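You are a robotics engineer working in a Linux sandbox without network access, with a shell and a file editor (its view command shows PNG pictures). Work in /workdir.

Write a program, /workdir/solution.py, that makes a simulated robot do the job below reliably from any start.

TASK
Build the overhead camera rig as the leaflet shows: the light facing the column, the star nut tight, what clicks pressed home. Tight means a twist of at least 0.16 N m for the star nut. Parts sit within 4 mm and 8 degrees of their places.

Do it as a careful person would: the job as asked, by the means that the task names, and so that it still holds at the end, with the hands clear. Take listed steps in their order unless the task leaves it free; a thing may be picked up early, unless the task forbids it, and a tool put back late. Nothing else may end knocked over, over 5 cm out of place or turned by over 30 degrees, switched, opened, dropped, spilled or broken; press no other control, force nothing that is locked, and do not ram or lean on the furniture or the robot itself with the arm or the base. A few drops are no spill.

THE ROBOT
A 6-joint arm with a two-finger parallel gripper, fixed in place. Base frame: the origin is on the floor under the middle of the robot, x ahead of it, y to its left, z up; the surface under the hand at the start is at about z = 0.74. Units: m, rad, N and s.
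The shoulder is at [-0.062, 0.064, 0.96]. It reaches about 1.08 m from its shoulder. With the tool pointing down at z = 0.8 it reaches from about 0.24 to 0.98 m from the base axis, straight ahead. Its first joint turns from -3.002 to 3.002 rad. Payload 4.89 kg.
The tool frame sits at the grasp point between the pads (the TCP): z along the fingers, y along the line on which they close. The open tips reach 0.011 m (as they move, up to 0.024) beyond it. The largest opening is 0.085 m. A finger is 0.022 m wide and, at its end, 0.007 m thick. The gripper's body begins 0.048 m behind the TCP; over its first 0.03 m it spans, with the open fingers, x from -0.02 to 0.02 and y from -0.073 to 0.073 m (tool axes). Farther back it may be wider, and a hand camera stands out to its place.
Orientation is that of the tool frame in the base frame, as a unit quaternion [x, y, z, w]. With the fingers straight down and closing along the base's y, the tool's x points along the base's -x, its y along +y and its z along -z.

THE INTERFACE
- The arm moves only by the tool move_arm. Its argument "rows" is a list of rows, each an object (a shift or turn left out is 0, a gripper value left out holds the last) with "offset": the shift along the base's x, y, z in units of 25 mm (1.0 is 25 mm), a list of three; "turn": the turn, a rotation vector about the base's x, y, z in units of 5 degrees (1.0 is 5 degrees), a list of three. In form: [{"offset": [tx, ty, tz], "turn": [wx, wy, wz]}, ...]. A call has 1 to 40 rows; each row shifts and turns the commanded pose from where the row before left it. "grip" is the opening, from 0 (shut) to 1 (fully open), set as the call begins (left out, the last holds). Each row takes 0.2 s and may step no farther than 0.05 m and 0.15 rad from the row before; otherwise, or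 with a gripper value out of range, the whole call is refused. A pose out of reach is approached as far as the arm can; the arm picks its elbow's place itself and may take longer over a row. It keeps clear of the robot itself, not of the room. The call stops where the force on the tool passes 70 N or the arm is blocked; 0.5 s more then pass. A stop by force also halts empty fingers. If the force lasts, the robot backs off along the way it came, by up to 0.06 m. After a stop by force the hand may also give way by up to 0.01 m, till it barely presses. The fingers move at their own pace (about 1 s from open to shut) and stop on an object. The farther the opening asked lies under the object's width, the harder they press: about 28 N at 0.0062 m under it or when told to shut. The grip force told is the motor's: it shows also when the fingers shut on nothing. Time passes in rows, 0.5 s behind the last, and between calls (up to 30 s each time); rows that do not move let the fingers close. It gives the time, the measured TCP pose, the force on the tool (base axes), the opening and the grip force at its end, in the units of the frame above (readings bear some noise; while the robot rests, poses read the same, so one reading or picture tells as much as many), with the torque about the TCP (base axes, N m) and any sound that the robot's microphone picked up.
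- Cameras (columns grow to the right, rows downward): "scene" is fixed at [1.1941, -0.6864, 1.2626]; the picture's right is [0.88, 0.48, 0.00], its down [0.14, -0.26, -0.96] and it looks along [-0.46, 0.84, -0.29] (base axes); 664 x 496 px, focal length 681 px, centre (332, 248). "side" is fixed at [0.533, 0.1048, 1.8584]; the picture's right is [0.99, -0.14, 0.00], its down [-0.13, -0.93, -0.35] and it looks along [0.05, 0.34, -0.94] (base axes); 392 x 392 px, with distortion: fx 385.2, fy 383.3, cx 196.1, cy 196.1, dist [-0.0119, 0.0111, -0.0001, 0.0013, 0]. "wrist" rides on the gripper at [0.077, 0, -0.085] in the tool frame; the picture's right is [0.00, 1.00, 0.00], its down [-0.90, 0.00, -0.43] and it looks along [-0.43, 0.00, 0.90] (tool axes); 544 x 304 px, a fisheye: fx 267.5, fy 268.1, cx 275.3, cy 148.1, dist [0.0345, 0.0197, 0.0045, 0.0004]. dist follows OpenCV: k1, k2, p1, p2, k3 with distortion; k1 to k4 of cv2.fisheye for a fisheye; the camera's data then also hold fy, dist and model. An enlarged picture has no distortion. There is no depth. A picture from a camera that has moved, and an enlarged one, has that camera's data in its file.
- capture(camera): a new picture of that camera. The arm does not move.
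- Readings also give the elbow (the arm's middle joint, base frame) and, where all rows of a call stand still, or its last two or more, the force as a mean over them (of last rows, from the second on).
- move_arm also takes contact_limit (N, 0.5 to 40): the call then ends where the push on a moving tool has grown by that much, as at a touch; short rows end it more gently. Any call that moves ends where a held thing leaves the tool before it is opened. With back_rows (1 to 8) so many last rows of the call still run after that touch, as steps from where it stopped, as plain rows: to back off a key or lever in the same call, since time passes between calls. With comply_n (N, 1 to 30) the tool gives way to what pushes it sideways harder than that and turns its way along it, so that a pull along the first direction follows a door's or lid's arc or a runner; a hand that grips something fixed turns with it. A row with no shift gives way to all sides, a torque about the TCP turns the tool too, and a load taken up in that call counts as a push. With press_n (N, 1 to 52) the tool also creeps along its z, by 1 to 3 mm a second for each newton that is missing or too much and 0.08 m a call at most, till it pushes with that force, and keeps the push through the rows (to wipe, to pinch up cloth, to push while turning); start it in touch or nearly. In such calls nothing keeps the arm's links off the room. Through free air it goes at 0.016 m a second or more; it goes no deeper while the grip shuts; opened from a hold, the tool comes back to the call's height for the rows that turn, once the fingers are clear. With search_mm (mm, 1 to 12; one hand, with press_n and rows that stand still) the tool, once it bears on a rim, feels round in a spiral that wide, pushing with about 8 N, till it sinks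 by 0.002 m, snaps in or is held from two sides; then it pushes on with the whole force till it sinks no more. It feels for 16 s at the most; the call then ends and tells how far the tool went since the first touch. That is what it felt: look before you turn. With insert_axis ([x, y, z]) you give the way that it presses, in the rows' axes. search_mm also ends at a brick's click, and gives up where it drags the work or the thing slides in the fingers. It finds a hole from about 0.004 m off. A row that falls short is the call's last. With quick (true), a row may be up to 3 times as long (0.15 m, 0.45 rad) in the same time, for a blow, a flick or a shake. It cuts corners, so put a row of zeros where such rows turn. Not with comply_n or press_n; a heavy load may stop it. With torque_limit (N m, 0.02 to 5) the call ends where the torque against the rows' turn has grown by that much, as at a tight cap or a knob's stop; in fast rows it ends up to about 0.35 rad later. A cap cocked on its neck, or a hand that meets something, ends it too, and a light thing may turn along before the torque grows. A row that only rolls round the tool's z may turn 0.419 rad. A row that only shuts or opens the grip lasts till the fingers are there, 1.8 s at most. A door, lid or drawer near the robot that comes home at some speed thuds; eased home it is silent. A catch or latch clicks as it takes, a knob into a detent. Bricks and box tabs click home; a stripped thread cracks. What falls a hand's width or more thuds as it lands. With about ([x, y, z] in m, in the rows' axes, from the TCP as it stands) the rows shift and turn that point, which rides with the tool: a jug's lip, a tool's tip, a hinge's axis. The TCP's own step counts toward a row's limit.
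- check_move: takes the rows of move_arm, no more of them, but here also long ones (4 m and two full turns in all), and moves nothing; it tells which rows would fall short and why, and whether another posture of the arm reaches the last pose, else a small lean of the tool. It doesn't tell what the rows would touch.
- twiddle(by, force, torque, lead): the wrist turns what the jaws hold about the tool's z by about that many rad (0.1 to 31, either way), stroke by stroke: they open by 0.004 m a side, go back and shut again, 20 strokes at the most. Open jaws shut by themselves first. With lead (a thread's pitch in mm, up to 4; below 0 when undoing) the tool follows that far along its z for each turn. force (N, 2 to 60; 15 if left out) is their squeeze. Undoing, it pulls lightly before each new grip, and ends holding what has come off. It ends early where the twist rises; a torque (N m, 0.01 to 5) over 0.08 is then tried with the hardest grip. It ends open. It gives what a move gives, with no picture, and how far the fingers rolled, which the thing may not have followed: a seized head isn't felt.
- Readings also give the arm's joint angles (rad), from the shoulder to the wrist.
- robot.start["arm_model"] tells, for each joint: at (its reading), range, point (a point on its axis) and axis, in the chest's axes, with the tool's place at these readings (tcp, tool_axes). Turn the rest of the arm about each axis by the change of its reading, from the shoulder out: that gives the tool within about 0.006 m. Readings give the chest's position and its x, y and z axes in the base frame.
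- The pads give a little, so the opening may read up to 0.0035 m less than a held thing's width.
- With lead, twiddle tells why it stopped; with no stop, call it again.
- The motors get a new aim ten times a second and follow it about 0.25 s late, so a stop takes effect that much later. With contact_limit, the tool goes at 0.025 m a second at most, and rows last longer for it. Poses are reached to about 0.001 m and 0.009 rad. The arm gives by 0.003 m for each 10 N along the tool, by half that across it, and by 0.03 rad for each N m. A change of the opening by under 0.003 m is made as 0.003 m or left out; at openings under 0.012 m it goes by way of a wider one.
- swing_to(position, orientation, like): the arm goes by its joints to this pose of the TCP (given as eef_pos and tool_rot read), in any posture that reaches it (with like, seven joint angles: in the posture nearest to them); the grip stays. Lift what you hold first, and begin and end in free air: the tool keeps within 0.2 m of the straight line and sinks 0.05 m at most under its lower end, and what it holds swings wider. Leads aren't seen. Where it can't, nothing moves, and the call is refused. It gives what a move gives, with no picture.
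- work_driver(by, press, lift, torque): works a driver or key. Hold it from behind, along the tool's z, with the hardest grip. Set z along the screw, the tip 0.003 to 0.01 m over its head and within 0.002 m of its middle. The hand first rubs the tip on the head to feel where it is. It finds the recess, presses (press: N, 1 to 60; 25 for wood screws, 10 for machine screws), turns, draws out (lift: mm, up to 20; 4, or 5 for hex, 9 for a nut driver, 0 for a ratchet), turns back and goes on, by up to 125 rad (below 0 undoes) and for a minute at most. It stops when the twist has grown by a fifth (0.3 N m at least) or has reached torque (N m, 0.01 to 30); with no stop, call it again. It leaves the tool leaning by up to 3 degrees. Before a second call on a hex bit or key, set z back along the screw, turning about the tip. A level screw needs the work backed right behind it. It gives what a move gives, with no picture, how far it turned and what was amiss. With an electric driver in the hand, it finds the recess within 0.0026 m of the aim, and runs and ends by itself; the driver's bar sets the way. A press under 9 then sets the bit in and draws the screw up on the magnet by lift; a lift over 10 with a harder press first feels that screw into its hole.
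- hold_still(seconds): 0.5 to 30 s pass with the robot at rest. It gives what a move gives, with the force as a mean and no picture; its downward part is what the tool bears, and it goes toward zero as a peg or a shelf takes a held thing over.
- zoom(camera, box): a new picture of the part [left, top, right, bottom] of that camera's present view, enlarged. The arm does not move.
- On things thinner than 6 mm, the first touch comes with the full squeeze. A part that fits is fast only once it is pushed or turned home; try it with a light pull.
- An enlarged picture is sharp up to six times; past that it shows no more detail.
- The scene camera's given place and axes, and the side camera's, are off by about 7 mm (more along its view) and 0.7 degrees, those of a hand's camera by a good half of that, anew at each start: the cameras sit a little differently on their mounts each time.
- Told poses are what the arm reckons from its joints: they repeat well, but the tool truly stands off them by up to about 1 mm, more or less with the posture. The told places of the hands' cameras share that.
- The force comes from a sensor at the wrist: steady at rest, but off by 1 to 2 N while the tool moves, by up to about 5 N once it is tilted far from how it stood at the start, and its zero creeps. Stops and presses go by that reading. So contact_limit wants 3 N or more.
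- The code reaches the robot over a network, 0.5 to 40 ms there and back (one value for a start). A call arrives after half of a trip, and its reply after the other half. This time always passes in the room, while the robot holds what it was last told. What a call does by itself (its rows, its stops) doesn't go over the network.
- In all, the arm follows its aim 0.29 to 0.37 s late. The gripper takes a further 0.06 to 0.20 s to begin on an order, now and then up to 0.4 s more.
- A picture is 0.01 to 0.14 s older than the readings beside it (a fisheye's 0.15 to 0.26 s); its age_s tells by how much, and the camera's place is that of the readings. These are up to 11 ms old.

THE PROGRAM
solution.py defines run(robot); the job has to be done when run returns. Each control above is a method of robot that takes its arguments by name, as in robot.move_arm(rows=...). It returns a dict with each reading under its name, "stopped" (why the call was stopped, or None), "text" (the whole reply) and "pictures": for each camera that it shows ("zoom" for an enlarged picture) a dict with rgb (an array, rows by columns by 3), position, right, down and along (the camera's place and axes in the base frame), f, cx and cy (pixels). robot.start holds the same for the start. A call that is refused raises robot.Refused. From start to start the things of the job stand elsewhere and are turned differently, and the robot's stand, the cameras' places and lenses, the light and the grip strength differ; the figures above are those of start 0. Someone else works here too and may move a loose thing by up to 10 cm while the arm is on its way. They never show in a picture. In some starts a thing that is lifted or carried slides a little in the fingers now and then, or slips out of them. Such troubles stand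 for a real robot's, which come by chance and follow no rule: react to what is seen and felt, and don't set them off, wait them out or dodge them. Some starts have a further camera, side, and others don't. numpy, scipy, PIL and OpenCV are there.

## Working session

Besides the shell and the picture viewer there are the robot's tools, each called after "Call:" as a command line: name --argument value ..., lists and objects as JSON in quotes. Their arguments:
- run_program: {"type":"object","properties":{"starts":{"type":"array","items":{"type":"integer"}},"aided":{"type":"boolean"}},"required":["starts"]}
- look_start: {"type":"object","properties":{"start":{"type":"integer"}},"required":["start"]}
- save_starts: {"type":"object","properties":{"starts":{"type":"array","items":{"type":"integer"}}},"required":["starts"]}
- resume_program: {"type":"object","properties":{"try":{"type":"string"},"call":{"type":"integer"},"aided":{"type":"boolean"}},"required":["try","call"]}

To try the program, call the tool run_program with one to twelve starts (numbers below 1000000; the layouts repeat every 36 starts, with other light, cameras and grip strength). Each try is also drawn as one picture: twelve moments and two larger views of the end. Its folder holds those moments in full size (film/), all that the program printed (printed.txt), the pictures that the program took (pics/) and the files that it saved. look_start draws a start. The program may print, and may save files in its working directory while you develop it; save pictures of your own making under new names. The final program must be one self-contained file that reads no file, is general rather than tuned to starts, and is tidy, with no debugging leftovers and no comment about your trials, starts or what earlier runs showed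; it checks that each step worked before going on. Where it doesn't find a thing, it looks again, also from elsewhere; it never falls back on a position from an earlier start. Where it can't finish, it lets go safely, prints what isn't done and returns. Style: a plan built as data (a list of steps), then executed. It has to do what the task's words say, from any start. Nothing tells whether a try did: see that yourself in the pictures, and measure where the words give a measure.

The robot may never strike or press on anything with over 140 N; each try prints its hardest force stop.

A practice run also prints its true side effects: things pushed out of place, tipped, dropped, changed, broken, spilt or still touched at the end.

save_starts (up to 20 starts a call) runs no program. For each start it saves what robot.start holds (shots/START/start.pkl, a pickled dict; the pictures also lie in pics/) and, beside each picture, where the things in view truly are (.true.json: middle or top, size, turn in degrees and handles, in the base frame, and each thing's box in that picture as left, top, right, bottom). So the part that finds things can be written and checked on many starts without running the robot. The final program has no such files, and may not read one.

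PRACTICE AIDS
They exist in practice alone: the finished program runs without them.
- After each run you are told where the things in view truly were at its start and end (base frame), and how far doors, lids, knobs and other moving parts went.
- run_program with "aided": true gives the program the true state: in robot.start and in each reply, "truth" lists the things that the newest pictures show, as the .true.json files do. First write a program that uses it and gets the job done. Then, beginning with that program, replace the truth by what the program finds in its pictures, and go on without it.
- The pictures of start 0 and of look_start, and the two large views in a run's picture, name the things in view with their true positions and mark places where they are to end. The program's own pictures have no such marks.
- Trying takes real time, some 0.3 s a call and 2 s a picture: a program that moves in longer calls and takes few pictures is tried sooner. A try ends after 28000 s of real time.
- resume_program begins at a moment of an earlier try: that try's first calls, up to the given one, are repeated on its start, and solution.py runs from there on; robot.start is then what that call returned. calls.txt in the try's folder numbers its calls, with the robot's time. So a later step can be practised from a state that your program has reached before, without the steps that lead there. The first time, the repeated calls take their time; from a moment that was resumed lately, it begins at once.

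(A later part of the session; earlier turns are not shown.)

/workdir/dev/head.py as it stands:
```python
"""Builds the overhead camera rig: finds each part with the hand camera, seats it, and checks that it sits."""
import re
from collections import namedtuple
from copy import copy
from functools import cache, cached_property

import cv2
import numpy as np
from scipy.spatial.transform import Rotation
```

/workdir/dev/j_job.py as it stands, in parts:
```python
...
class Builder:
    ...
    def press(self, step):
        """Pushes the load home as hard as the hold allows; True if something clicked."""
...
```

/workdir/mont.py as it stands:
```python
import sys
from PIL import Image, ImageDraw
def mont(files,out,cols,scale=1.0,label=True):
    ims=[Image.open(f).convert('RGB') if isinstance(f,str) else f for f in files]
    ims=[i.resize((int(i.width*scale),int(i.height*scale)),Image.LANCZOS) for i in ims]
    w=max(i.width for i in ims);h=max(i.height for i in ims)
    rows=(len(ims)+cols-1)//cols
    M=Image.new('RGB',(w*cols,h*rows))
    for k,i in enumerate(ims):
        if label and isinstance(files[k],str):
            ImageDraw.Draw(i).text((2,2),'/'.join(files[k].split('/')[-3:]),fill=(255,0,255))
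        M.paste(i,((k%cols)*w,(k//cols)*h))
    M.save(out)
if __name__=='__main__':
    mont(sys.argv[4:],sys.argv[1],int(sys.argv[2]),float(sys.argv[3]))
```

```bash
cd /workdir && cat dev/b_arm.py; cat dev/ed.py dev/lib.py
```

```text
# ---------------------------------------------------------------- the arm

UPPER_ARM, FOREARM, WRIST_SIDE, WRIST_STEP, HAND_LENGTH = 0.425, 0.392, 0.134, 0.100, 0.242
TOOL_AT_ZERO = np.array([[-1., 0, 0], [0, 0, 1], [0, 1, 0]])
FULL_OPENING = 0.085
MAST_SIDE = -1.93  # past this angle of the first joint the arm meets the mast on its stand


def tip_reach(opening):
    """How far the finger tips stand beyond the TCP at an opening."""
    return 0.024 - 0.05715 + np.sqrt(0.05715 ** 2 - np.maximum(np.asarray(opening) / 2 - 0.0062, 0) ** 2)


def finger_balls(opening):
    """The fingers and their links as balls (x, y, z, radius) in the tool frame."""
    half, tip = opening / 2 / MM, tip_reach(opening) / MM
    balls = [(x, half + 3.5, tip - z, 3.5) for x in (-8, 0, 8) for z in (3, 9, 16, 24, 32)]
    balls += [(x, half + 9.5, tip - z, 4.5) for x in (-3.5, 3.5) for z in (10, 17, 25, 33)]
    balls += [(x, half + y, tip - z, 8) for x in (-7, 7) for y, z in ((9, 44), (25, 51))]
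    knee, hip = np.array([half + 25, tip - 51]), np.array([55 + half * 0.28, -65 - half * 0.55])
    balls += [(x, *(knee + (hip - knee) * t), 9) for x in (-10, 10) for t in (0.35, 0.7, 1)]
    balls += [(x, 13 + (half - 4) * t, -78 + (tip + 34) * t, 8) for x in (-11, 11) for t in (0.4, 0.7)]
    balls = np.array(balls) * MM
    return np.vstack([balls, balls * (1, -1, 1, 1)])


HAND_BALLS = MM * np.array(
    [(0, y, -66, 17) for y in (-14, 0, 14)] + [(0, y, -87, 22) for y in (-40, -20, 0, 20, 40)]
    + [(0, 0, z, 41) for z in range(-125, -200, -20)] + [(0, 0, z, 52) for z in range(-210, -280, -20)]
    + [(-42, 0, z, 20) for z in (-98, -112)] + [(83, 0, -102, 23), (58, 0, -117, 12)])
OUTER_BALLS = HAND_BALLS[[3, 7, 8, 10, 16, 17, 18]]  # those that may fold onto the forearm


class Arm:
    """Closed-form kinematics of the six joints."""

    def __init__(self, start):
        model = start['arm_model']
        self.base = np.add(start['chest position'], model['point'][0])
        self.low, self.high = np.delete(model['range'], 2, axis=0).T
        self.low[0] = max(self.low[0], MAST_SIDE)

    def links(self, q):
        """Tool pose, and the elbow, the two wrist points and the sideways axis."""
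        q = np.asarray(q)
        heading, bend = spin(Z, q[..., 0]), q[..., 1] + q[..., 2]
        ahead, side = heading[..., 0], heading[..., 1]
        elbow = self.base + UPPER_ARM * (np.sin(q[..., 1:2]) * ahead + np.cos(q[..., 1:2]) * Z)
        wrist = elbow + FOREARM * (np.sin(bend)[..., None] * ahead + np.cos(bend)[..., None] * Z)
        pitched = heading @ spin(Y, bend - q[..., 3])
        centre = wrist + WRIST_SIDE * side + WRIST_STEP * pitched[..., 0]
        rot = pitched @ spin(X, -q[..., 4]) @ spin(Y, q[..., 5]) @ TOOL_AT_ZERO
        return pose(rot, centre + HAND_LENGTH * rot[..., 2]), elbow, wrist, centre, side

    def tool(self, q):
        return self.links(q)[0]

    def joints(self, T):
        """Joint angles for tool poses, with the elbow up and the wrist on the side on which it starts; NaN out of reach."""
        w = T[..., :3, 3] - HAND_LENGTH * T[..., :3, 2] - self.base
        radius = np.hypot(w[..., 0], w[..., 1])
        with np.errstate(invalid='ignore'):
            q0 = np.arctan2(w[..., 1], w[..., 0]) - np.arcsin(WRIST_SIDE / radius)
            M = spin(Z, -np.nan_to_num(q0)) @ T[..., :3, :3] @ TOOL_AT_ZERO.T
            q4 = np.arccos(np.clip(M[..., 1, 1], -1, 1))
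            pitch = np.arctan2(-M[..., 0, 1], -M[..., 2, 1])
            q5 = np.arctan2(-M[..., 1, 0], M[..., 1, 2])
            out = np.sqrt(radius ** 2 - WRIST_SIDE ** 2) - WRIST_STEP * np.cos(pitch)
            up = w[..., 2] + WRIST_STEP * np.sin(pitch)
            q2 = np.arccos((out ** 2 + up ** 2 - UPPER_ARM ** 2 - FOREARM ** 2) / (2 * UPPER_ARM * FOREARM))
            q1 = np.arctan2(out, up) - np.arctan2(FOREARM * np.sin(q2), UPPER_ARM + FOREARM * np.cos(q2))
            q3 = (q1 + q2 - pitch - self.low[3] + 0.1) % (2 * np.pi) + self.low[3] - 0.1
        return np.stack([q0, q1, q2, q3, q4, q5], axis=-1)

    def slack(self, q):
        """How far a posture is from joint ends and from singular postures (rad); negative if it cannot be used."""
        ends = np.minimum(q - self.low, self.high - q).min(axis=-1) - 0.03
        straight = np.minimum(q[..., 2] - 0.25, np.sin(q[..., 4]) - 0.25)
        return np.nan_to_num(np.minimum(ends, straight), nan=-1)

    def forearm_gap(self, q, points):
        """How far points (..., n, 3) keep from the forearm in each posture."""
        _, elbow, wrist, _, _ = self.links(q)
        along, offsets = (wrist - elbow)[..., None, :], points - elbow[..., None, :]
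        share = np.clip((offsets * along).sum(axis=-1) / FOREARM ** 2, 0, 1)
        return np.linalg.norm(offsets - share[..., None] * along, axis=-1) - (0.07 - 0.012 * share)

    def gap(self, q, world):
        """How far the arm and the hand's body keep from the world, and the hand from the forearm, less a margin."""
        T, elbow, wrist, centre, side = self.links(q)
        corner = wrist + WRIST_SIDE * side
        chain = [(elbow + (wrist - elbow) * t, 0.07 - 0.012 * t) for t in np.linspace(0, 1, 9)]
        chain += [(wrist + side * s, 0.058) for s in (-0.035, 0.035, 0.07, 0.1)]
        chain += [(corner + (centre - corner) * t, 0.055) for t in (-0.3, 0.1, 0.45, 0.75)]
        centres = np.concatenate([np.stack([c for c, _ in chain], axis=-2), carry(T, HAND_BALLS[:, :3])], axis=-2)
        gaps = world.distance(centres, 0.11) - np.r_[[r for _, r in chain], HAND_BALLS[:, 3]]
        own = self.forearm_gap(q, carry(T, OUTER_BALLS[:, :3])) - OUTER_BALLS[:, 3]
        return np.minimum(gaps.min(axis=-1) - 4 * MM, own.min(axis=-1) - 16 * MM)
def sub(f,a,b,n=1):
    s=open(f).read(); assert s.count(a)>=1,(f,a); assert n!=1 or s.count(a)==1,(f,a,s.count(a)); open(f,'w').write(s.replace(a,b))
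def between(f,a,b,new):
    s=open(f).read();i=s.index(a);j=s.index(b,i) if b else len(s);open(f,'w').write(s[:i]+new+s[j:])
A,B,C,D,E,F,G,H,I,J,L=['/workdir/dev/'+x+'.py' for x in('a_geo','b_arm','c_shape','d_parts','e_vision','f_motion','g_bench','h_plan','i_eyes','j_job','log')]
import os,sys,time,pickle,glob,json
os.environ['OMP_NUM_THREADS']=os.environ['OPENBLAS_NUM_THREADS']='1'
sys.path[:0]=['/workdir','/workdir/dev']
for _f in ['/workdir/dev/head.py']+sorted(glob.glob('/workdir/dev/[a-j]_*.py')): exec(compile(open(_f).read(),_f,'exec'))
np.set_printoptions(precision=2,suppress=True,linewidth=200)
from mont import mont
from PIL import Image
def truth(s):
    d={}
    for f in glob.glob(f'/workdir/shots/{s}/pics/*.true.json')+glob.glob(f'/workdir/shots/{s%36}/pics/*.true.json')+glob.glob(f'/workdir/shots/{s%36+36}/pics/*.true.json'):
        for t in json.load(open(f))['things']: d[t['name']]=t
    return d
def overlay(view,items,gamma=0.8):
    im=(255*(view.rgb/255.)**gamma).astype('u1');im[view.clear==0]//=2
    for i,(part,T) in enumerate(items):
        k,sil=part.seen_edges((inv(T)@view.camera)[:3,3])
        for p,s in zip(view.project(carry(inv(view.camera)@T,part.points[k])),sil):
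            if 0<=p[0]<543 and 0<=p[1]<543: im[int(round(p[1])),int(round(p[0]))]=(0,255,0) if s else (0,255,255)
    return im
NAMES={'slate stand':STAND,'column board':COLUMN_BOARD,'camera board':CAMERA_BOARD,'black column':BLACK_COLUMN,'silver column':SILVER_COLUMN,'red boom':BOOM,'star nut':NUT,'counterweight':WEIGHT,'small camera':CAMERA,'battery pack':BATTERY,'microphone':MICROPHONE,'foam windscreen':WINDSCREEN,'video light':LIGHT}
TRUE_NAME={v:k for k,v in NAMES.items()}
def load_survey(d):
    D=pickle.load(open(d+'/log.pkl','rb'));st=D['start']
    eye=Eye(D['wrist'],pose(Rotation.from_quat(st['tool_rot']).as_matrix(),st['eef_pos']))
    V=[View(l['pic'],eye,l['width']) for l in D['log']];eye.cast=colour_cast([v.rgb for v in V[:D['n']]])
    T={t['name']:t for l in D['log'] for t in l['truth']}
    return eye,V[:D['n']],V[D['n']:],D['table'],T
def true_pose(part,t):
    R=spin(Z,np.radians(t['yaw']));return pose(R,np.array(t['centre'])-R@part.centre)
```

```bash
cd /workdir && grep -n "Setback in advance\|> advance\|= state" runs/033_start7/log.txt | grep -v "= state" | cut -c1-200; cat runs/033_start7/printed.txt | cut -c1-200
```

```text
11:  42.4 > advance black column #37
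72: 173.1 > advance silver column #101
122: 242.7 > advance boom #152
166: 306.1 > advance star nut #196
194: 351.0 > advance star nut #229
339: 605.9 > advance counterweight #368
380: 667.3 > advance camera #411
409: 716.0 > advance camera #445
451: 776.8 > advance battery #491
500: 834.9 > advance microphone #539
548: 901.7 > advance windscreen #592
570: 935.4 ! Setback in advance the arm was stopped on its way: the arm was blocked (hand on something outside); the commanded pose is now the measured one
585: 955.4 > advance windscreen #630
656:1027.8 > advance light #682
708:1089.2 > advance light #720
808:1169.3 > advance microphone #779
865:1229.8 ! Setback in advance the microphone does not sit
867:1229.8 > advance microphone #824
936:1303.0 ! Setback in advance the microphone does not sit
938:1303.0 > advance microphone #881
1008:1377.2 ! Setback in advance the microphone does not sit
1031:1405.1 > advance microphone #962
1044:1418.7 ! Setback in advance the arm was stopped on its way: the force on the tool passed its limit at 75 N (the readings are from after the stop); the commanded pose is now the measured one
1046:1418.7 > advance microphone #970
1075:1443.6 ! Setback in advance the boom is not in its place
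1077:1443.6 > advance boom #995
1098:1458.4 > advance counterweight #1009
1119:1473.5 > advance camera #1023
1140:1492.0 > advance battery #1037
1161:1507.0 > advance microphone #1049
1244:1605.3 ! Setback in advance the microphone has moved
1246:1605.3 > advance microphone #1126
1263:1621.0 ! Setback in advance the arm was stopped on its way: the force on the tool passed its limit at 70 N (the readings are from after the stop); the commanded pose is now the measured one
1265:1621.0 > advance microphone #1138
1278:1629.7 ! Setback in advance the arm was stopped on its way: the force on the tool passed its limit at 70 N (the readings are from after the stop); the commanded pose is now the measured one
1301:1651.2 > advance microphone #1169
1432:1801.8 ! Setback in advance the microphone did not click
1434:1801.8 > advance microphone #1272
1480:1849.2 > advance windscreen #1308
1594:1996.6 ! Setback in advance the windscreen is not to be found
1596:1996.6 > advance windscreen #1432
1708:2146.3 ! Setback in advance the windscreen is not to be found
1710:2146.3 > advance windscreen #1554
1821:2292.2 ! Setback in advance the windscreen is not to be found
1844:2322.5 > advance windscreen #1698
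1955:2473.3 ! Setback in advance the windscreen is not to be found
1957:2473.3 > advance windscreen #1819
2069:2623.9 ! Setback in advance the windscreen is not to be found
2071:2623.9 > advance windscreen #1941
2182:2764.0 ! Setback in advance the windscreen is not to be found
2205:2791.1 > advance windscreen #2085
2316:2937.2 ! Setback in advance the windscreen is not to be found
2318:2937.2 > advance windscreen #2206
2431:3086.2 ! Setback in advance the windscreen is not to be found
2433:3086.2 > advance windscreen #2329
2544:3229.8 ! Setback in advance the windscreen is not to be found
2567:3259.3 > advance windscreen #2473
2678:3406.6 ! Setback in advance the windscreen is not to be found
2680:3406.6 > advance windscreen #2594
2793:3550.7 ! Setback in advance the windscreen is not to be found
the arm was stopped on its way: the arm was blocked (hand on something outside); the commanded pose is now the measured one
the microphone does not sit
the microphone does not sit
the microphone does not sit
the arm was stopped on its way: the force on the tool passed its limit at 75 N (the readings are from after the stop); the commanded pose is now the measured one
the boom is not in its place
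the microphone has moved
the arm was stopped on its way: the force on the tool passed its limit at 70 N (the readings are from after the stop); the commanded pose is now the measured one
the arm was stopped on its way: the force on the tool passed its limit at 70 N (the readings are from after the stop); the commanded pose is now the measured one
the microphone did not click
the windscreen is not to be found
the windscreen is not to be found
the windscreen is not to be found
the windscreen is not to be found
the windscreen is not to be found
the windscreen is not to be found
the windscreen is not to be found
the windscreen is not to be found
the windscreen is not to be found
the windscreen is not to be found
the windscreen is not to be found
not done: windscreen
cpu 294
```

```bash
cd /workdir && cat > dev/ln.sh <<'E'
#!/bin/bash
# ln.sh run_dir from_line to_line
sed -n "$2,$3p" $1/log.txt | sed 's/|* *hardest press.*//' | grep -v "'rows': 1, 'grip'\|> measure_seat\|measure_seat True\|> sits" | grep -v "\(swing_to\|hold_still\|move_arm {'rows': [0-9]*\(, 'contact_limit': \(8\|15\|6\)\)\?}\).* w [0-9.]* [0-9.]* *$" | sed "s/move_arm //; s/  */ /g; s/\[ /[/g; s/ \]/]/g; s/'//g; s/rows: //; s/stopped in row \([0-9]*\): the \(force\|torque\).*was asked/STOP\1/; s/stopped in row \([0-9]*\): the torque grew by the amount asked/TSTOP\1/; s/contact_limit/cl/; s/\.0* / /g; s/, /,/g; s/ M \[[^]]*\]//" | cut -c1-${W:-200}
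E
chmod +x dev/ln.sh; dev/ln.sh runs/033_start7 548 866; ls runs/033_start7 runs/033_start7/film | head -30
```

```text
 901.7 > advance windscreen #592
 908.2 fit 105 microphone [101,102] q=0.51 n=392 moved [-0 0 -0.] [0 0 0.] at [520.68 542.59 961.6] tilt 1.7
 908.2 follow microphone True [-0.8 -0.05 -0.16]
 908.2 > locate windscreen #599
 917.4 fit 106 windscreen [103,104] q=0.52 n=150 moved [-0.36 0.63 -2.42] [-0.5 -0.33 4.] at [898.85 305.11 760.14] tilt 0.6
 917.4 fit 107 windscreen [103,104] q=0.49 n=150 moved [-0.05 -0.21 0.45] [0.5 0.18 -1.17] at [898.8 304.89 760.6] tilt 0.1
 917.4 transfer windscreen 0.36 w 0.036000000000000004 z [0 0 -1.] at [0 0 31.77] stop None
 917.4 > take windscreen #606
 921.7 fit 108 windscreen [103,104,105] q=0.50 n=224 moved [-0.06 -0.2 0.3] [-0.22 -0.04 -1.25] at [898.74 304.7 760.9] tilt 0.3
 921.7 fit 109 windscreen [105] q=0.53 n=99 moved [-0.02 -0.23 0.39] [0.05 -0.04 -1.3] at [898.72 304.47 761.29] tilt 0.3
 931.5 fit 110 windscreen [106] q=0.53 n=74 moved [-0 -0 -0.] [-0 -0 -0.] at [899.46 314.45 780.52] tilt 50.1
 931.5 load 0.5 N moved [-10 0.49 5.13] [0.83 -50.4 0.38]
 931.5 > line_up windscreen #618
 935.4 #619 swing_to {} [760.4 395.8 905.4] F [-0.6 -0.2 -0.5] w 0.0319 4.1 the arm was blocked (hand on something outside) the wrist leant on something,up to 84 N | stops so far: 1
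 935.4 ! Setback in line_up the arm was stopped on its way: the arm was blocked (hand on something outside); the commanded pose is now the measured one
 935.4 ! Setback in advance the arm was stopped on its way: the arm was blocked (hand on something outside); the commanded pose is now the measured one
 935.4 = state 12 call 619
 936.4 #620 hold_still {seconds: 0.5} [760.3 395.6 905.7] F [-0.6 0 -0.5] w 0.0319 3.2 stops so far: 1
 936.4 > set_down #620
 938.9 #621 {7,cl: 8} [735 376.9 920.7] F [-0.5 0.2 -0.9] w 0.0319 3.6 stops so far: 1
 942.3 #622 swing_to {} [670.1 429.8 1148.2] F [0.1 0.3 -0.7] w 0.0319 3.5 stops so far: 1
 944.7 #623 swing_to {} [408 659.4 1067.5] F [0.9 2.8 -1.4] w 0.0319 3.8 stops so far: 1
 946.2 #624 swing_to {} [337.6 693.6 812.3] F [0.3 3.9 -1.8] w 0.0319 4.4 stops so far: 1
 947.2 #625 hold_still {seconds: 0.5} [337.8 693.5 812.3] F [0.4 4 -1.9] w 0.0319 4.1 stops so far: 1
 947.2 fit 111 windscreen [107] q=0.53 n=72 moved [-0 0 -0.] [-0 -0 -0.] at [344.39 693.24 793.72] tilt 0.2
 947.2 load 1.3 N moved [-0.33 -0.55 -0.79] [0.05 0.3 0.07]
 948.7 #627 {3} [338.5 693.3 794.7] F [0.5 4.6 -1.] w 0.0319 3.2 stops so far: 1
 952.6 #628 {15,cl: 3} [338.7 693.2 783.1] F [0.8 4.5 -0.6] w 0.0319 3.6 STOP15 stops so far: 1
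 955.4 #630 {4} [305.1 693.8 810.5] F [0.9 4.7 -1.3] w 0.0499 0.2 stops so far: 1
 955.4 > advance windscreen #630
 958.4 #632 swing_to {} [270.6 690.1 865.9] F [0.4 4.2 -1.7] w 0.0847 0.1 stops so far: 1
 960.6 #633 swing_to {} [448.4 557 1002.8] F [-0.8 3.3 -1.4] w 0.0847 0.1 stops so far: 1
 961.6 #634 hold_still {seconds: 0.5} [448.4 557 1002.9] F [-0.9 3.2 -1.5] w 0.0847 0.2 stops so far: 1
 963.1 #636 swing_to {} [428.4 501.1 1053.4] F [0.2 2.3 -1.1] w 0.0847 0 stops so far: 1
 964.7 #637 swing_to {} [486.1 522.3 1034.9] F [0.9 1.6 -0.8] w 0.0847 0 stops so far: 1
 965.7 #638 hold_still {seconds: 0.5} [486.2 522.3 1035.] F [1 1.6 -0.7] w 0.0847 0 stops so far: 1
 965.7 fit 112 microphone [108,109] q=0.48 n=380 moved [0 -0 -0.] [-0 -0 -0.] at [522.27 541.6 961.69] tilt 1.4
 965.7 follow microphone True [1.59 -0.99 0.1]
 965.7 > locate windscreen #639
 967.4 #640 swing_to {} [449.6 486.5 1081.6] F [1.4 1.8 -0.9] w 0.0847 0.1 stops so far: 1
 969.8 #641 swing_to {} [327 671.7 843.5] F [0.7 0.8 -0.5] w 0.0847 0.1 stops so far: 1
 970.8 #642 hold_still {seconds: 0.5} [327 671.7 843.5] F [1 0.6 -0.4] w 0.0847 0 stops so far: 1
 974.5 #644 swing_to {} [340.3 672.8 823.9] F [0.6 1.7 -0.2] w 0.0847 0 stops so far: 1
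 975.5 #645 hold_still {seconds: 0.5} [340.3 672.7 823.9] F [0.7 1.8 -0.4] w 0.0847 0.1 stops so far: 1
 975.5 fit 113 windscreen [110,111] q=0.27 n=147 moved [-0.21 6.62 -1.68] [14.96 0.44 -2.04] at [345.12 699.56 762.85] tilt 15.0
 975.5 fit 114 windscreen [110,111] q=0.58 n=227 moved [0.02 0.05 -0.08] [13.91 -1.51 -0.55] at [335.3 699.97 764.98] tilt 87.7
 975.5 transfer windscreen 1.89 w 0.036000000000000004 z [0.22 -0.84 -0.5] at [-3.76 14.03 27.38] stop None
 975.5 > take windscreen #646
 979.3 #648 swing_to {} [323.9 687.7 878.4] F [0.5 1.5 -1.5] w 0.0499 0 stops so far: 1
 980.9 #649 swing_to {} [308.9 700.3 817.8] F [0.4 2.7 -0.9] w 0.0499 0.1 stops so far: 1
 981.9 #650 hold_still {seconds: 0.5} [308.9 700.2 817.8] F [0.4 2.6 -0.8] w 0.0499 0.1 stops so far: 1
 981.9 fit 115 windscreen [110,111,112] q=0.60 n=333 moved [-0.14 -0.2 0.19] [-1.66 0.48 0.23] at [335.16 699.77 765.16] tilt 87.4
 981.9 fit 116 windscreen [112] q=0.58 n=107 moved [-0.36 0.03 0.21] [-0.52 0.44 0.07] at [334.8 699.8 765.38] tilt 87.0
 983 #652 {1} [312.7 701.5 811.2] F [-0.1 2.6 -1.1] w 0.0499 0.1 stops so far: 1
 985.4 #653 {9,cl: 6} [328.7 700.3 780.2] F [0.4 2.4 -0.7] w 0.0499 0 stops so far: 1
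 987.7 #655 hold_still {seconds: 0.5} [328.6 700.3 779.7] F [0.3 2.4 -0.9] w 0.0319 2.3 stops so far: 1
 988.7 #656 hold_still {seconds: 0.5} [328.6 700.3 779.7] F [0.1 2.5 -1.] w 0.0319 3 stops so far: 1
 990.6 #657 {6,cl: 15} [328.7 700.8 805.1] F [-0.4 2.5 -1.4] w 0.0319 2.7 stops so far: 1
 991.6 #658 hold_still {seconds: 0.5} [328.7 700.8 805.2] F [-0.3 2.7 -1.4] w 0.0319 3.6 stops so far: 1
 991.6 fit 117 windscreen [113] q=0.48 n=79 moved [-0 -0 0.] [0 0 0.] at [340.23 699.43 786.8] tilt 78.4
 991.6 load 0.7 N moved [-2.67 -0.35 5.75] [-0.2 8.99 -0.22]
 991.6 > line_up windscreen #659
 994.9 #660 swing_to {} [333 661.4 985.] F [0.7 3.2 -1.3] w 0.0319 3.2 stops so far: 1
 998.4 #661 swing_to {} [474.9 553.5 1144.3] F [1.2 3.3 -1.3] w 0.0319 2.9 stops so far: 1
1000.1 #662 swing_to {} [506.5 546.2 1042.2] F [-0.6 3.9 -1.3] w 0.0319 3.5 stops so far: 1
1001.1 #663 {2,cl: 8} [506.6 546.2 1036.4] F [-0.8 3.6 -1.] w 0.0319 3.2 stops so far: 1
1002.1 #664 hold_still {seconds: 0.5} [506.5 546.2 1036.4] F [-0.6 3.4 -1.] w 0.0319 3 stops so far: 1
1002.1 fit 118 windscreen [114] q=0.43 n=72 moved [0 -0 0.] [0 0 -0.] at [520.79 540.2 1019.86] tilt 2.1
1002.1 load 0.3 N moved [-1.37 0.4 0.77] [0.35 -1.08 0.45]
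1002.1 fit 119 microphone [114] q=0 n=0 moved [0 -0 0.] [0 -0 -0.] at [522.27 541.6 961.69] tilt 1.4
1003.3 #666 {1} [507.9 547 1031.6] F [-0.7 4 -1.] w 0.0319 2.6 stops so far: 1
1004.1 #667 {1} [506.9 547.2 1031.5] F [-0.8 4.1 -1.1] w 0.0319 2.9 stops so far: 1
1004.1 > lower windscreen #667
1007 #668 {11,cl: 4} [506.8 547 1022.] F [-0.4 3.4 0.6] w 0.0324 3.1 stops so far: 1
1008.2 #669 {8,cl: 4} [506.4 547 1020.6] F [-0.7 4.1 -1.4] w 0.0319 3.3 STOP3 stops so far: 1
1009.8 #670 {7,cl: 5} [506.5 547.3 1015.4] F [-0.5 4.9 -1.2] w 0.0324 3 STOP6 stops so far: 1
1015.9 #671 {4,press_n: 9.0,search_mm: 4} [507.6 548 991.3] F [0.2 4.6 -1.8] w 0.0319 2.3 stopped in row 4: the held thing left the tool the tool went since the first touch: [0.0013,0.0006,-0.0227] | 
1017.4 #672 {4,press_n: 1.0} [507.6 548 991.] F [-0.8 3.5 2.6] w 0.0319 2.6 stops so far: 1
1017.4 height -15.6 0 0
1017.4 > press windscreen #672
1017.4 height -0 0 0
1020.1 #674 {4} [473.1 564.9 1015.4] F [-1 3.9 -1.3] w 0.0456 0 stops so far: 1
1022.9 #676 swing_to {} [455.5 572 1018.4] F [-0.5 3.1 -1.3] w 0.0852 0 stops so far: 1
1023.9 #677 hold_still {seconds: 0.5} [455.8 572 1018.6] F [-0.1 3.3 -1.1] w 0.0852 0 stops so far: 1
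1025.4 #679 swing_to {} [476.2 555.3 1088.1] F [-0.7 2.3 -1.1] w 0.0852 0 stops so far: 1
1026.8 #680 swing_to {} [493.5 535.8 1057.5] F [0.8 1.6 -0.5] w 0.0852 0.1 stops so far: 1
1027.8 #681 hold_still {seconds: 0.5} [494.6 535.6 1057.4] F [1 1.3 -0.3] w 0.0852 0.1 stops so far: 1
1027.8 fit 120 microphone [115,116] q=0.28 n=95 moved [0 -0 -0.] [0 0 0.] at [522.03 541.4 961.06] tilt 1.6
1027.8 follow microphone True [-0.23 -0.21 -0.63]
1027.8 fit 121 windscreen [115,116] q=0.55 n=209 moved [0.09 0.06 2.03] [-0.18 -0.18 -2.92] at [521.78 540.67 993.32] tilt 1.6
1027.8 sits True [0.2 2.02 0.33 0.]
1027.8 = state 13 call 682
1027.8 > advance light #682
1029.9 #683 swing_to {} [517.4 500.4 1165.7] F [1.2 1.6 -0.7] w 0.0852 0.1 stops so far: 1
1031.1 #684 swing_to {} [530.1 441 1039.2] F [0.2 1.3 -0.9] w 0.0852 0 stops so far: 1
1033.1 #685 swing_to {} [541.3 378.1 915.3] F [0 0.3 -0.3] w 0.0852 0.1 stops so far: 1
1035.1 #686 swing_to {} [512.1 412.1 807.1] F [-0.2 -0.1 -0.5] w 0.0852 0.1 stops so far: 1
1036.1 #687 hold_still {seconds: 0.5} [512 412.1 807.1] F [-0.3 0.2 -0.4] w 0.0852 0.1 stops so far: 1
1037.9 #689 swing_to {} [514.3 394.5 818.6] F [0.7 0.4 0.2] w 0.0852 0.1 stops so far: 1
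1039.5 #690 swing_to {} [533.7 394.6 815.3] F [1.9 0.7 0.2] w 0.0852 0.1 stops so far: 1
1040.5 #691 hold_still {seconds: 0.5} [533.8 394.8 815.5] F [1.7 0.9 -0.2] w 0.0852 0 stops so far: 1
1040.5 fit 122 stand [117,118] q=0.54 n=402 moved [-0 -0 0.] [0 -0 -0.] at [498.81 512.79 762.1] tilt 0.3
1040.5 follow stand True [0.81 0.32 -0.11]
1040.5 > locate light #692
1043.4 #693 swing_to {} [603.3 290.1 831.6] F [2.3 1.6 0.1] w 0.0852 0.1 stops so far: 1
1045.5 #694 swing_to {} [776.9 287.7 835.3] F [2.7 2.6 -0.5] w 0.0852 0 stops so far: 1
1046.5 #695 hold_still {seconds: 0.5} [776.9 287.7 835.3] F [2.5 2.6 -0.2] w 0.0852 0.1 stops so far: 1
1049.7 #697 swing_to {} [758.9 299.5 816.9] F [2.1 2.1 -0.7] w 0.0852 0.1 stops so far: 1
1050.7 #698 hold_still {seconds: 0.5} [758.9 299.4 816.9] F [2.1 1.9 -0.9] w 0.0852 0 stops so far: 1
1050.7 fit 123 light [119,120] q=0.86 n=406 moved [-1.02 0.79 0.95] [0.7 0.85 -0.15] at [754.73 323.46 758.25] tilt 89.4
1050.7 fit 124 light [119,120] q=0.83 n=406 moved [-0.12 -0.01 0.33] [-0.06 0.19 0.09] at [754.61 323.45 758.58] tilt 89.6
1050.7 light vote 0.9
1050.7 transfer light 7.02 w 0.056 z [-0.97 0 -0.26] at [17.08 0 69.58] stop (array([225.,-190.,8.]),array([0.,0.,1.]))
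1050.7 > take light #699
1059.7 #701 swing_to {} [730.6 258.2 851.8] F [1.6 1.6 -0.4] w 0.0703 0.1 stops so far: 1
1062.4 #702 swing_to {} [787.2 310 809.7] F [0.7 0.1 -0.9] w 0.0703 0 stops so far: 1
1063.4 #703 hold_still {seconds: 0.5} [787.2 309.8 809.7] F [0.8 0.1 -0.6] w 0.0703 0.1 stops so far: 1
1063.4 fit 125 light [119,120,121] q=0.82 n=567 moved [1.21 -0.41 -0.39] [0.03 -0.01 0.04] at [755.82 323.05 758.2] tilt 89.6
1063.4 fit 126 light [121] q=0.78 n=165 moved [0.3 -0.13 0.26] [-0.21 -0.12 0.1] at [756.11 322.91 758.46] tilt 89.4
1064.4 #705 {1} [787.3 309.8 801.4] F [0.5 0.4 -0.5] w 0.0703 0 stops so far: 1
1066.4 #706 {7,cl: 6} [780.6 312.8 776.] F [0.5 0.5 -0.2] w 0.0703 0 stops so far: 1
1070.4 #708 {6,cl: 15} [780.2 312.8 801.1] F [0.3 0.6 -1.1] w 0.0559 40.4 stops so far: 1
1071.4 #709 hold_still {seconds: 0.5} [780.3 312.8 801.] F [0.2 0.6 -1.1] w 0.0559 40.7 stops so far: 1
1071.4 fit 127 light [122] q=0.79 n=118 moved [0 0 0.] [-0 0 -0.] at [756.02 322.98 783.54] tilt 89.3
1071.4 load 0.4 N moved [0.35 -0.13 -0.65] [-0.08 0.26 0.03]
1071.4 > set_down #710
1075.8 #711 swing_to {} [675.9 309.1 848.1] F [2.3 3.4 -1.1] w 0.0559 40.4 stops so far: 1
1075.8 REFUSED swing_to it found no way there; nothing moved [0.13 0.57 1.96 3.04 1.17 0.14] [0.17 0.98 2.01 4.24 0.98 2.96]
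1078.2 #712 swing_to {} [687.6 346.4 840.2] F [3.3 4.6 -2.1] w 0.0559 40.3 stops so far: 1
1078.2 REFUSED swing_to it found no way there; nothing moved [0.15 0.78 1.98 3.64 1.07 1.55] [0.17 0.98 2.01 4.24 0.98 2.96]
1079.9 #713 swing_to {} [670.9 361.5 841.2] F [3.6 5.3 -1.8] w 0.0559 40.1 stops so far: 1
1081.5 #714 swing_to {} [640.6 373.6 841.8] F [3.8 6.3 -1.6] w 0.0559 40.1 stops so far: 1
1082.5 #715 hold_still {seconds: 0.5} [640.7 373.5 841.8] F [3.8 6.2 -1.7] w 0.0559 39.7 stops so far: 1
1082.5 fit 128 light [123] q=0.73 n=118 moved [-0 0 0.] [-0 -0 -0.] at [652.34 385.82 815.48] tilt 0.3
1082.5 load 0.9 N moved [0.1 -0.42 -0.3] [-0.12 -0.2 -0.04]
1084 #717 {3} [641.1 372.9 824.7] F [4 7.1 -1.9] w 0.0559 40 stops so far: 1
1086.7 #718 {15,cl: 3} [640.9 372.9 818.3] F [3.7 6.3 -0.2] w 0.0559 40.3 STOP11 stops so far: 1
1089.2 #720 {3} [617.1 348.6 827.4] F [3.4 6.5 -1.2] w 0.0701 0.1 stops so far: 1
1089.2 = state 14 call 720
1089.2 > advance light #720
1092.4 #722 swing_to {} [496.6 287.7 806.4] F [4.2 5.2 -1.4] w 0.0847 0 stops so far: 1
1093.8 #723 swing_to {} [466.8 327 761.4] F [4.4 4.8 -0.6] w 0.0847 0.1 stops so far: 1
1094.8 #724 hold_still {seconds: 0.5} [467 327 761.6] F [4.5 4.7 -0.5] w 0.0847 0.1 stops so far: 1
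1097.6 #726 swing_to {} [430.7 336.1 837.9] F [3.2 4.3 -0.9] w 0.0847 0 stops so far: 1
1099 #727 swing_to {} [439.7 391.5 799.6] F [2.2 4.1 -1.6] w 0.0847 0.1 stops so far: 1
1100.1 #728 hold_still {seconds: 0.5} [439.8 391.4 799.5] F [2.1 4.2 -1.4] w 0.0847 0.1 stops so far: 1
1100.1 fit 129 stand [124,125] q=0.55 n=339 moved [0 0 -0.] [-0 0 0.] at [499.01 513.55 761.89] tilt 0.1
1100.1 follow stand True [0.2 0.76 -0.22]
1100.1 > locate light #729
1102.8 #730 swing_to {} [569.4 301.2 902.2] F [1.6 4.7 -1.7] w 0.0847 0.1 stops so far: 1
1103.9 #731 swing_to {} [607.5 338.9 860.7] F [1.5 5.5 -1.2] w 0.0847 0.1 stops so far: 1
1104.9 #732 hold_still {seconds: 0.5} [607.4 338.8 860.8] F [1.3 5.7 -1.5] w 0.0847 0 stops so far: 1
1109 #734 swing_to {} [614.8 360.2 850.2] F [1.7 4.3 -1.4] w 0.0847 0 stops so far: 1
1110 #735 hold_still {seconds: 0.5} [614.8 360.2 850.2] F [1.6 4.2 -1.4] w 0.0847 0.1 stops so far: 1
1110 fit 130 light [126,127] q=0.86 n=334 moved [-0.27 -0.81 -1.13] [-0.01 -0.41 -0.14] at [652.04 384.47 790.78] tilt 0.1
1110 fit 131 light [126,127] q=0.85 n=334 moved [-0.11 -0.21 0.14] [0.01 0.04 0.08] at [651.93 384.25 790.92] tilt 0.1
1110 light vote 0.78
1110 transfer light 0.27 w 0.02 z [0 -0.26 -0.97] at [0 2.3 73.57] stop None
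1110 > take light #736
1114.7 #738 swing_to {} [615.9 343.5 954.5] F [1.2 2.5 -1.3] w 0.0343 0 stops so far: 1
1116.2 #739 swing_to {} [663.9 373 876.6] F [1 1.2 -0.1] w 0.0343 0 stops so far: 1
1117.2 #740 hold_still {seconds: 0.5} [663.9 372.9 876.7] F [1 1.2 -0.1] w 0.0343 0 stops so far: 1
1117.2 fit 132 light [126,127,128] q=0.86 n=446 moved [1.32 0.6 -0.05] [0.04 0.01 0.07] at [653.25 384.85 790.86] tilt 0.1
1117.2 fit 133 light [128] q=0.81 n=112 moved [0.3 -0.26 0.39] [0.09 0.02 0.02] at [653.55 384.59 791.26] tilt 0.1
1118.1 #742 {1} [663.7 374.2 868.7] F [1 0.8 -0.3] w 0.0343 0.1 stops so far: 1
1121.4 #743 {13,cl: 6} [654.5 383.1 821.8] F [0.8 0.5 -0.1] w 0.0343 0.1 stops so far: 1
1124.5 #745 {6,cl: 15} [654.4 383.3 847.3] F [1.3 0.7 -1.] w 0.0199 41.2 stops so far: 1
1125.5 #746 hold_still {seconds: 0.5} [654.4 383.3 847.3] F [1.2 0.7 -1.3] w 0.0199 40.8 stops so far: 1
1125.5 fit 134 light [129] q=0.77 n=72 moved [-0 -0 -0.] [0 -0 0.] at [652.74 384.66 816.17] tilt 1.1
1125.5 load 0.9 N moved [0.01 0.7 0.3] [0.16 -1 -0.3]
1125.5 > line_up light #747
1127.2 #748 swing_to {} [538.5 360.4 913.6] F [0.8 0.4 -0.7] w 0.0199 40.7 stops so far: 1
1129.1 #749 swing_to {} [483 404.2 867.6] F [1 1.2 -0.8] w 0.0199 40.7 stops so far: 1
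1130.4 #750 {3,cl: 8} [483.2 404.5 857.2] F [1 0.8 -1.2] w 0.0199 40.8 stops so far: 1
1131.4 #751 hold_still {seconds: 0.5} [483.2 404.5 857.2] F [0.7 0.7 -1.3] w 0.0199 40.7 stops so far: 1
1131.4 fit 135 light [130] q=0.80 n=74 moved [0 0 0.] [0 -0 -0.] at [481.51 405.49 826.37] tilt 0.2
1131.4 load 1.1 N moved [-0.41 -0.05 -0.24] [0.11 0.13 -0.03]
1131.4 fit 136 stand [130] q=0.71 n=149 moved [-0.42 -0.3 0.29] [-0.16 -0.2 -0.01] at [498.59 513.25 762.18] tilt 0.2
1132.5 #753 {1} [482 404.1 850.9] F [0.8 0.7 -0.9] w 0.0199 41.3 stops so far: 1
1132.5 > lower light #753
1135.4 #754 {11,cl: 4} [482.3 404 842.4] F [0 1.2 2.9] w 0.0199 40.7 stops so far: 1
1137 #755 {7,cl: 4} [482.3 403.9 836.5] F [1 1.2 -1.2] w 0.0199 40.4 STOP5 stops so far: 1
1137 height 4.9 0 0
1137 > press light #755
1138.4 #756 {4,press_n: 6.0} [482.4 404 836.4] F [-1.1 0.2 6.8] w 0.0199 40.8 stops so far: 1
1139.9 #757 {4,press_n: 10.0} [482.5 404 836.3] F [-1.5 0.1 9.2] w 0.0199 41.1 stops so far: 1
1141.3 #758 {4,press_n: 14.0} [482.5 403.9 835.7] F [-2.5 -0.3 12.2] w 0.0199 40.7 stops so far: 1
1142.8 #759 {4,press_n: 18.0} [482.8 403.8 831.8] F [-2.2 -0.5 17.1] w 0.0199 40.5 heard: snap | stops so far: 1
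1145.1 #760 {8,press_n: 1.0} [482.4 403.9 831.9] F [1.1 1 -0.2] w 0.0199 40.9 stops so far: 1
1145.1 height 0.3 1 0
1147.8 #762 {5} [492 395.5 886.4] F [0.8 0.8 -0.6] w 0.0341 0.1 stops so far: 1
1150.6 #764 swing_to {} [485.7 400.2 886.3] F [1.2 0.5 -0.2] w 0.0852 0.1 stops so far: 1
1151.6 #765 hold_still {seconds: 0.5} [485.8 400.2 886.3] F [1.1 0.6 -0.2] w 0.0852 0.1 stops so far: 1
1154.4 #767 swing_to {} [489.8 390 885.2] F [1.7 2.4 -0.8] w 0.0852 0 stops so far: 1
1155.5 #768 hold_still {seconds: 0.5} [489.8 390 885.2] F [1.8 2.6 -0.8] w 0.0852 0 stops so far: 1
1155.5 fit 137 stand [131,132] q=0.55 n=300 moved [-0 0 0.] [-0 -0 0.] at [498.43 512.84 762.15] tilt 0.2
1155.5 follow stand True [-0.15 -0.41 -0.03]
1155.5 fit 138 light [131,132] q=0.89 n=245 moved [-1.14 -0.68 0.4] [-0.65 -0.55 0.03] at [479.53 403.83 801.03] tilt 1.0
1155.5 light vote 0.38
1155.5 sits True [1.37 0.41 0.86 0.03]
1155.5 = state 15 call 769
1155.5 > review #769
1157.8 #770 swing_to {} [478.2 418.6 1028.8] F [2.7 3.4 -0.7] w 0.0852 0 stops so far: 1
1159.1 #771 swing_to {} [492.2 482.1 1059.2] F [2.8 3 -0.8] w 0.0852 0 stops so far: 1
1160.1 #772 hold_still {seconds: 0.5} [492.3 481.9 1059.2] F [2.9 3.2 -1.] w 0.0852 0 stops so far: 1
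1163.8 #774 swing_to {} [490.4 490.1 1063.] F [2.8 3.2 -1.5] w 0.0852 0 stops so far: 1
1164.8 #775 hold_still {seconds: 0.5} [490.4 490.1 1063.1] F [2.5 2.9 -1.5] w 0.0852 0.2 stops so far: 1
1168.3 #777 swing_to {} [495.5 565.9 1059.6] F [0.7 1.9 -1.2] w 0.0852 0 stops so far: 1
1169.3 #778 hold_still {seconds: 0.5} [495.5 565.9 1059.6] F [0.9 1.9 -1.2] w 0.0852 0 stops so far: 1
1169.3 fit 139 boom [133,134,135] q=0.47 n=273 moved [0 -0 0.] [0 0 0.] at [535.84 559.79 944.54] tilt 2.4
1169.3 follow boom True [0.63 -1.1 0.32]
1169.3 fit 140 counterweight [133,134,135] q=0.63 n=494 moved [0.27 -0.19 0.15] [0.76 1.14 1.12] at [600.52 636 948.65] tilt 1.6
1169.3 sits True [0.01 0.14 1.4 0.]
1169.3 fit 141 boom [133,134,135] q=0.47 n=272 moved [0 -0 0.] [0 0 0.] at [535.7 559.66 944.48] tilt 2.5
1169.3 follow boom True [-0.15 -0.13 -0.06]
1169.3 fit 142 camera [133,134,135] q=0.54 n=334 moved [0.8 0.47 0.16] [0.96 1.58 -0.17] at [481.33 494.43 936.33] tilt 1.4
1169.3 sits True [1.01 0.14 1.84 0.21]
1169.3 follow boom True [0.03 0.05 0.05]
1169.3 fit 143 camera [133,134,135] q=0.38 n=335 moved [0 0 0.] [0 0 0.] at [481.38 494.38 936.34] tilt 1.4
1169.3 follow camera True [0.05 -0.05 0.01]
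1169.3 fit 144 battery [133,134,135] q=0.74 n=370 moved [-0.18 0.07 0.49] [0.13 -0.14 0.03] at [480.53 493.79 974.56] tilt 1.6
1169.3 sits True [0.18 0.49 0.19 0.03]
1169.3 fit 145 boom [133,134,135] q=0.47 n=270 moved [0 -0 0.] [0 0 0.] at [535.7 559.66 944.47] tilt 2.5
1169.3 follow boom True [-0.03 -0.05 -0.06]
1169.3 fit 146 microphone [133,134,135] q=0.28 n=199 moved [0.57 -0.02 -4.11] [0.54 0.07 10.77] at [520.71 542.02 956.66] tilt 2.6
1169.3 sits False [0.57 -4.12 1.01 0.01]
1169.3 = state 16 call 779
1169.3 > advance microphone #779
1174.2 #780 swing_to {} [468.2 578 1027.9] F [0.1 2.4 -1.2] w 0.0852 0 stops so far: 1
1175.2 #781 hold_still {seconds: 0.5} [468.1 578.1 1027.9] F [0.3 2.5 -1.2] w 0.0852 0.1 stops so far: 1
1176.8 #783 swing_to {} [463.4 538.8 1090.8] F [-0.4 2.3 -0.9] w 0.0852 0 stops so far: 1
1178.6 #784 swing_to {} [520.7 462.7 1049.8] F [1.5 1.1 0.] w 0.0852 0.1 stops so far: 1
1179.6 #785 swing_to {} [551.2 470.2 969.5] F [2.5 1.4 0.] w 0.0852 0 stops so far: 1
1180.6 #786 hold_still {seconds: 0.5} [551.1 470.1 969.5] F [2.5 1.5 0.] w 0.0852 0.1 stops so far: 1
1180.6 fit 147 boom [136,137] q=0.48 n=265 moved [-0 0 0.] [0 -0 -0.] at [536.02 560.47 945.29] tilt 1.8
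1180.6 follow boom True [0.33 0.81 0.82]
1182.7 #788 swing_to {} [511 428.8 1036.1] F [3 1.5 -0.3] w 0.0852 0.1 stops so far: 1
1183.8 #789 swing_to {} [549.7 466.3 965.1] F [3.6 1.9 -0.1] w 0.0852 0.1 stops so far: 1
1184.8 #790 hold_still {seconds: 0.5} [549.4 466.2 965.] F [3.4 2 0.2] w 0.0852 0 stops so far: 1
1186.5 #792 swing_to {} [550.6 469 1042.5] F [3.4 2.7 -0.6] w 0.0852 0.1 stops so far: 1
1188.1 #793 swing_to {} [558.9 478.6 986.1] F [3.5 3.3 -0.1] w 0.0852 0 stops so far: 1
1189.1 #794 hold_still {seconds: 0.5} [559 478.5 986.1] F [3.7 3.1 -0.2] w 0.0852 0.1 stops so far: 1
1189.1 fit 148 boom [138,139] q=0.55 n=139 moved [-0 0 0.] [-0 0 -0.] at [535.93 560.61 944.91] tilt 2.4
1189.1 follow boom True [-0.09 0.14 -0.38]
1189.1 fit 149 microphone [138,139] q=0.47 n=177 moved [0.53 -1.14 -3.32] [0.67 1.23 -3.3] at [520.84 541.83 957.8] tilt 1.6
1189.1 sits False [0.89 -3.32 1.32 0.01]
1189.1 > locate microphone #795
1190.9 #796 swing_to {} [559.8 477.2 994.5] F [3.7 3.1 -0.8] w 0.0852 0 stops so far: 1
1191.9 #797 hold_still {seconds: 0.5} [559.8 477.2 994.3] F [3.7 3.1 -0.8] w 0.0852 0 stops so far: 1
1193.1 #799 swing_to {} [548.9 466.7 1056.] F [3.9 3.2 -0.7] w 0.0852 0 stops so far: 1
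1195.8 #800 swing_to {} [538.1 464.8 985.5] F [2.9 2.2 0.1] w 0.0852 0.1 stops so far: 1
1196.8 #801 hold_still {seconds: 0.5} [538.1 464.9 985.6] F [2.7 2.1 0.] w 0.0852 0.1 stops so far: 1
1196.8 fit 150 microphone [140,141] q=0.49 n=167 moved [0.59 1.11 -0.67] [0.13 0.01 -0.41] at [521.44 542.94 957.13] tilt 1.7
1196.8 fit 151 microphone [140,141] q=0.45 n=178 moved [0.2 -0.14 0.05] [-0.21 -0.12 6.19] at [521.64 542.79 957.18] tilt 1.6
1196.8 > take microphone #802
1202 #804 swing_to {} [565.8 512.8 961.7] F [2.5 1.4 -0.1] w 0.0355 0.1 stops so far: 1
1203 #805 hold_still {seconds: 0.5} [565.8 512.7 961.6] F [2.7 1.4 -0.2] w 0.0355 0 stops so far: 1
1203 fit 152 microphone [140,141,142] q=0.43 n=264 moved [-0.19 -0.54 -0.09] [0.1 0.07 5.43] at [521.45 542.25 957.09] tilt 1.6
1203 fit 153 microphone [142] q=0.33 n=85 moved [0.16 -0.07 0.21] [0.06 0.06 -0.28] at [521.61 542.18 957.3] tilt 1.7
1204.2 #807 {2} [560.9 519.6 959.3] F [2.1 1.2 -0.2] w 0.0355 0.1 stops so far: 1
1206.7 #808 {9,cl: 6} [532.8 535.6 951.1] F [2.5 1.5 0.] w 0.0355 0 stops so far: 1
1210.3 #810 {3} [533.2 536 951.4] F [3.1 1.9 -0.5] w 0.0216 41 stops so far: 1
1211.6 #811 {3} [533.2 535.8 951.6] F [4.5 3.7 -3.7] w 0.0216 41.2 stops so far: 1
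1212.8 #812 {3} [533.4 536.2 952.6] F [3.6 1.6 -6.3] w 0.0216 41.1 stops so far: 1
1215.1 #813 {8,press_n: 1.0} [533.1 535.7 951.4] F [2.1 1.2 2.5] w 0.0216 40.9 stops so far: 1
1218.8 #815 {4} [567.8 516.2 961.] F [1.9 1.4 0.4] w 0.0355 0.1 stops so far: 1
1221.7 #817 swing_to {} [595.5 508.4 952.] F [2 1.1 -0.4] w 0.0852 0.2 stops so far: 1
1222.7 #818 hold_still {seconds: 0.5} [595.5 508.4 952.] F [1.7 0.9 -0.4] w 0.0852 0 stops so far: 1
1224.5 #820 swing_to {} [530.8 396.2 1095.4] F [2.4 1.5 -0.3] w 0.0852 0.2 stops so far: 1
1227.5 #821 swing_to {} [410.2 483.3 1139.2] F [-2.1 1.8 -1.2] w 0.0852 0.1 stops so far: 1
1228.8 #822 swing_to {} [479.4 594.4 999.3] F [-2.7 1.9 -1.2] w 0.0852 0.1 stops so far: 1
1229.8 #823 hold_still {seconds: 0.5} [479.5 594.4 999.8] F [-2.6 1.9 -1.1] w 0.0852 0.1 stops so far: 1
1229.8 fit 154 boom [143,144] q=0.55 n=158 moved [0 -0 0.] [0 0 0.] at [535.97 560.1 945.19] tilt 2.2
1229.8 follow boom True [0.05 -0.51 0.28]
1229.8 fit 155 microphone [143,144] q=0.42 n=166 moved [1 0.59 -4.23] [0.6 0.5 -2.75] at [521.61 543.03 957.38] tilt 1.7
1229.8 sits False [1.04 -4.27 0.71 0.]
1229.8 ! Setback in advance the microphone does not sit
1229.8 = state 17 call 824
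runs/033_start7:
calls.txt
film
film.png
log.pkl
log.txt
pics
printed.txt
solution.py

runs/033_start7/film:
00_0s.png
01_109s.png
02_175s.png
03_345s.png
04_548s.png
05_930s.png
06_1146s.png
07_1565s.png
08_1923s.png
09_2619s.png
10_3061s.png
11_3553s.png
```

```bash
cd /workdir && python3 dev/sh.py runs/033_start7 3 0.8 f146 f149 f155 f121 && cat dev/sh.py
```

```text
# usage: sh.py run_dir out cols scale item...   item = pID (picture) or fID (fit, all its views) or fID:k
from lib import *
d=sys.argv[1];D=pickle.load(open(d+'/log.pkl','rb'))
class E: pass
eye=E();eye.mount,eye.error,eye.cast=D['mount'],D['error'],D['cast']
PART={p.name:p for p in LOOSE+BOARDS+[STAND,TABLE]}
def view(i):
    P=D['pics'][i];return View({**P['pic'],'rgb':cv2.imdecode(P['pic']['rgb'],1)},eye,P['opening'])
if __name__=='__main__':
    ims=[]
    for it in sys.argv[4:]:
        if it[0]=='p': ids,items=[int(it[1:])],[]
        else:
            f=D['fits'][int(it[1:].split(':')[0])];ids=f['views'] if ':' not in it else [f['views'][int(it.split(':')[1])]];items=[(PART[f['part']],f['pose'])]
        for i in ids:
            im=overlay(view(i),items).copy();cv2.putText(im,f'{it} p{i} t={D["pics"][i]["t"]:.0f}',(5,22),0,0.7,(255,0,255),2);ims.append(Image.fromarray(im))
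    mont(ims,'/tmp/m.png',int(sys.argv[2]),float(sys.argv[3]))
```

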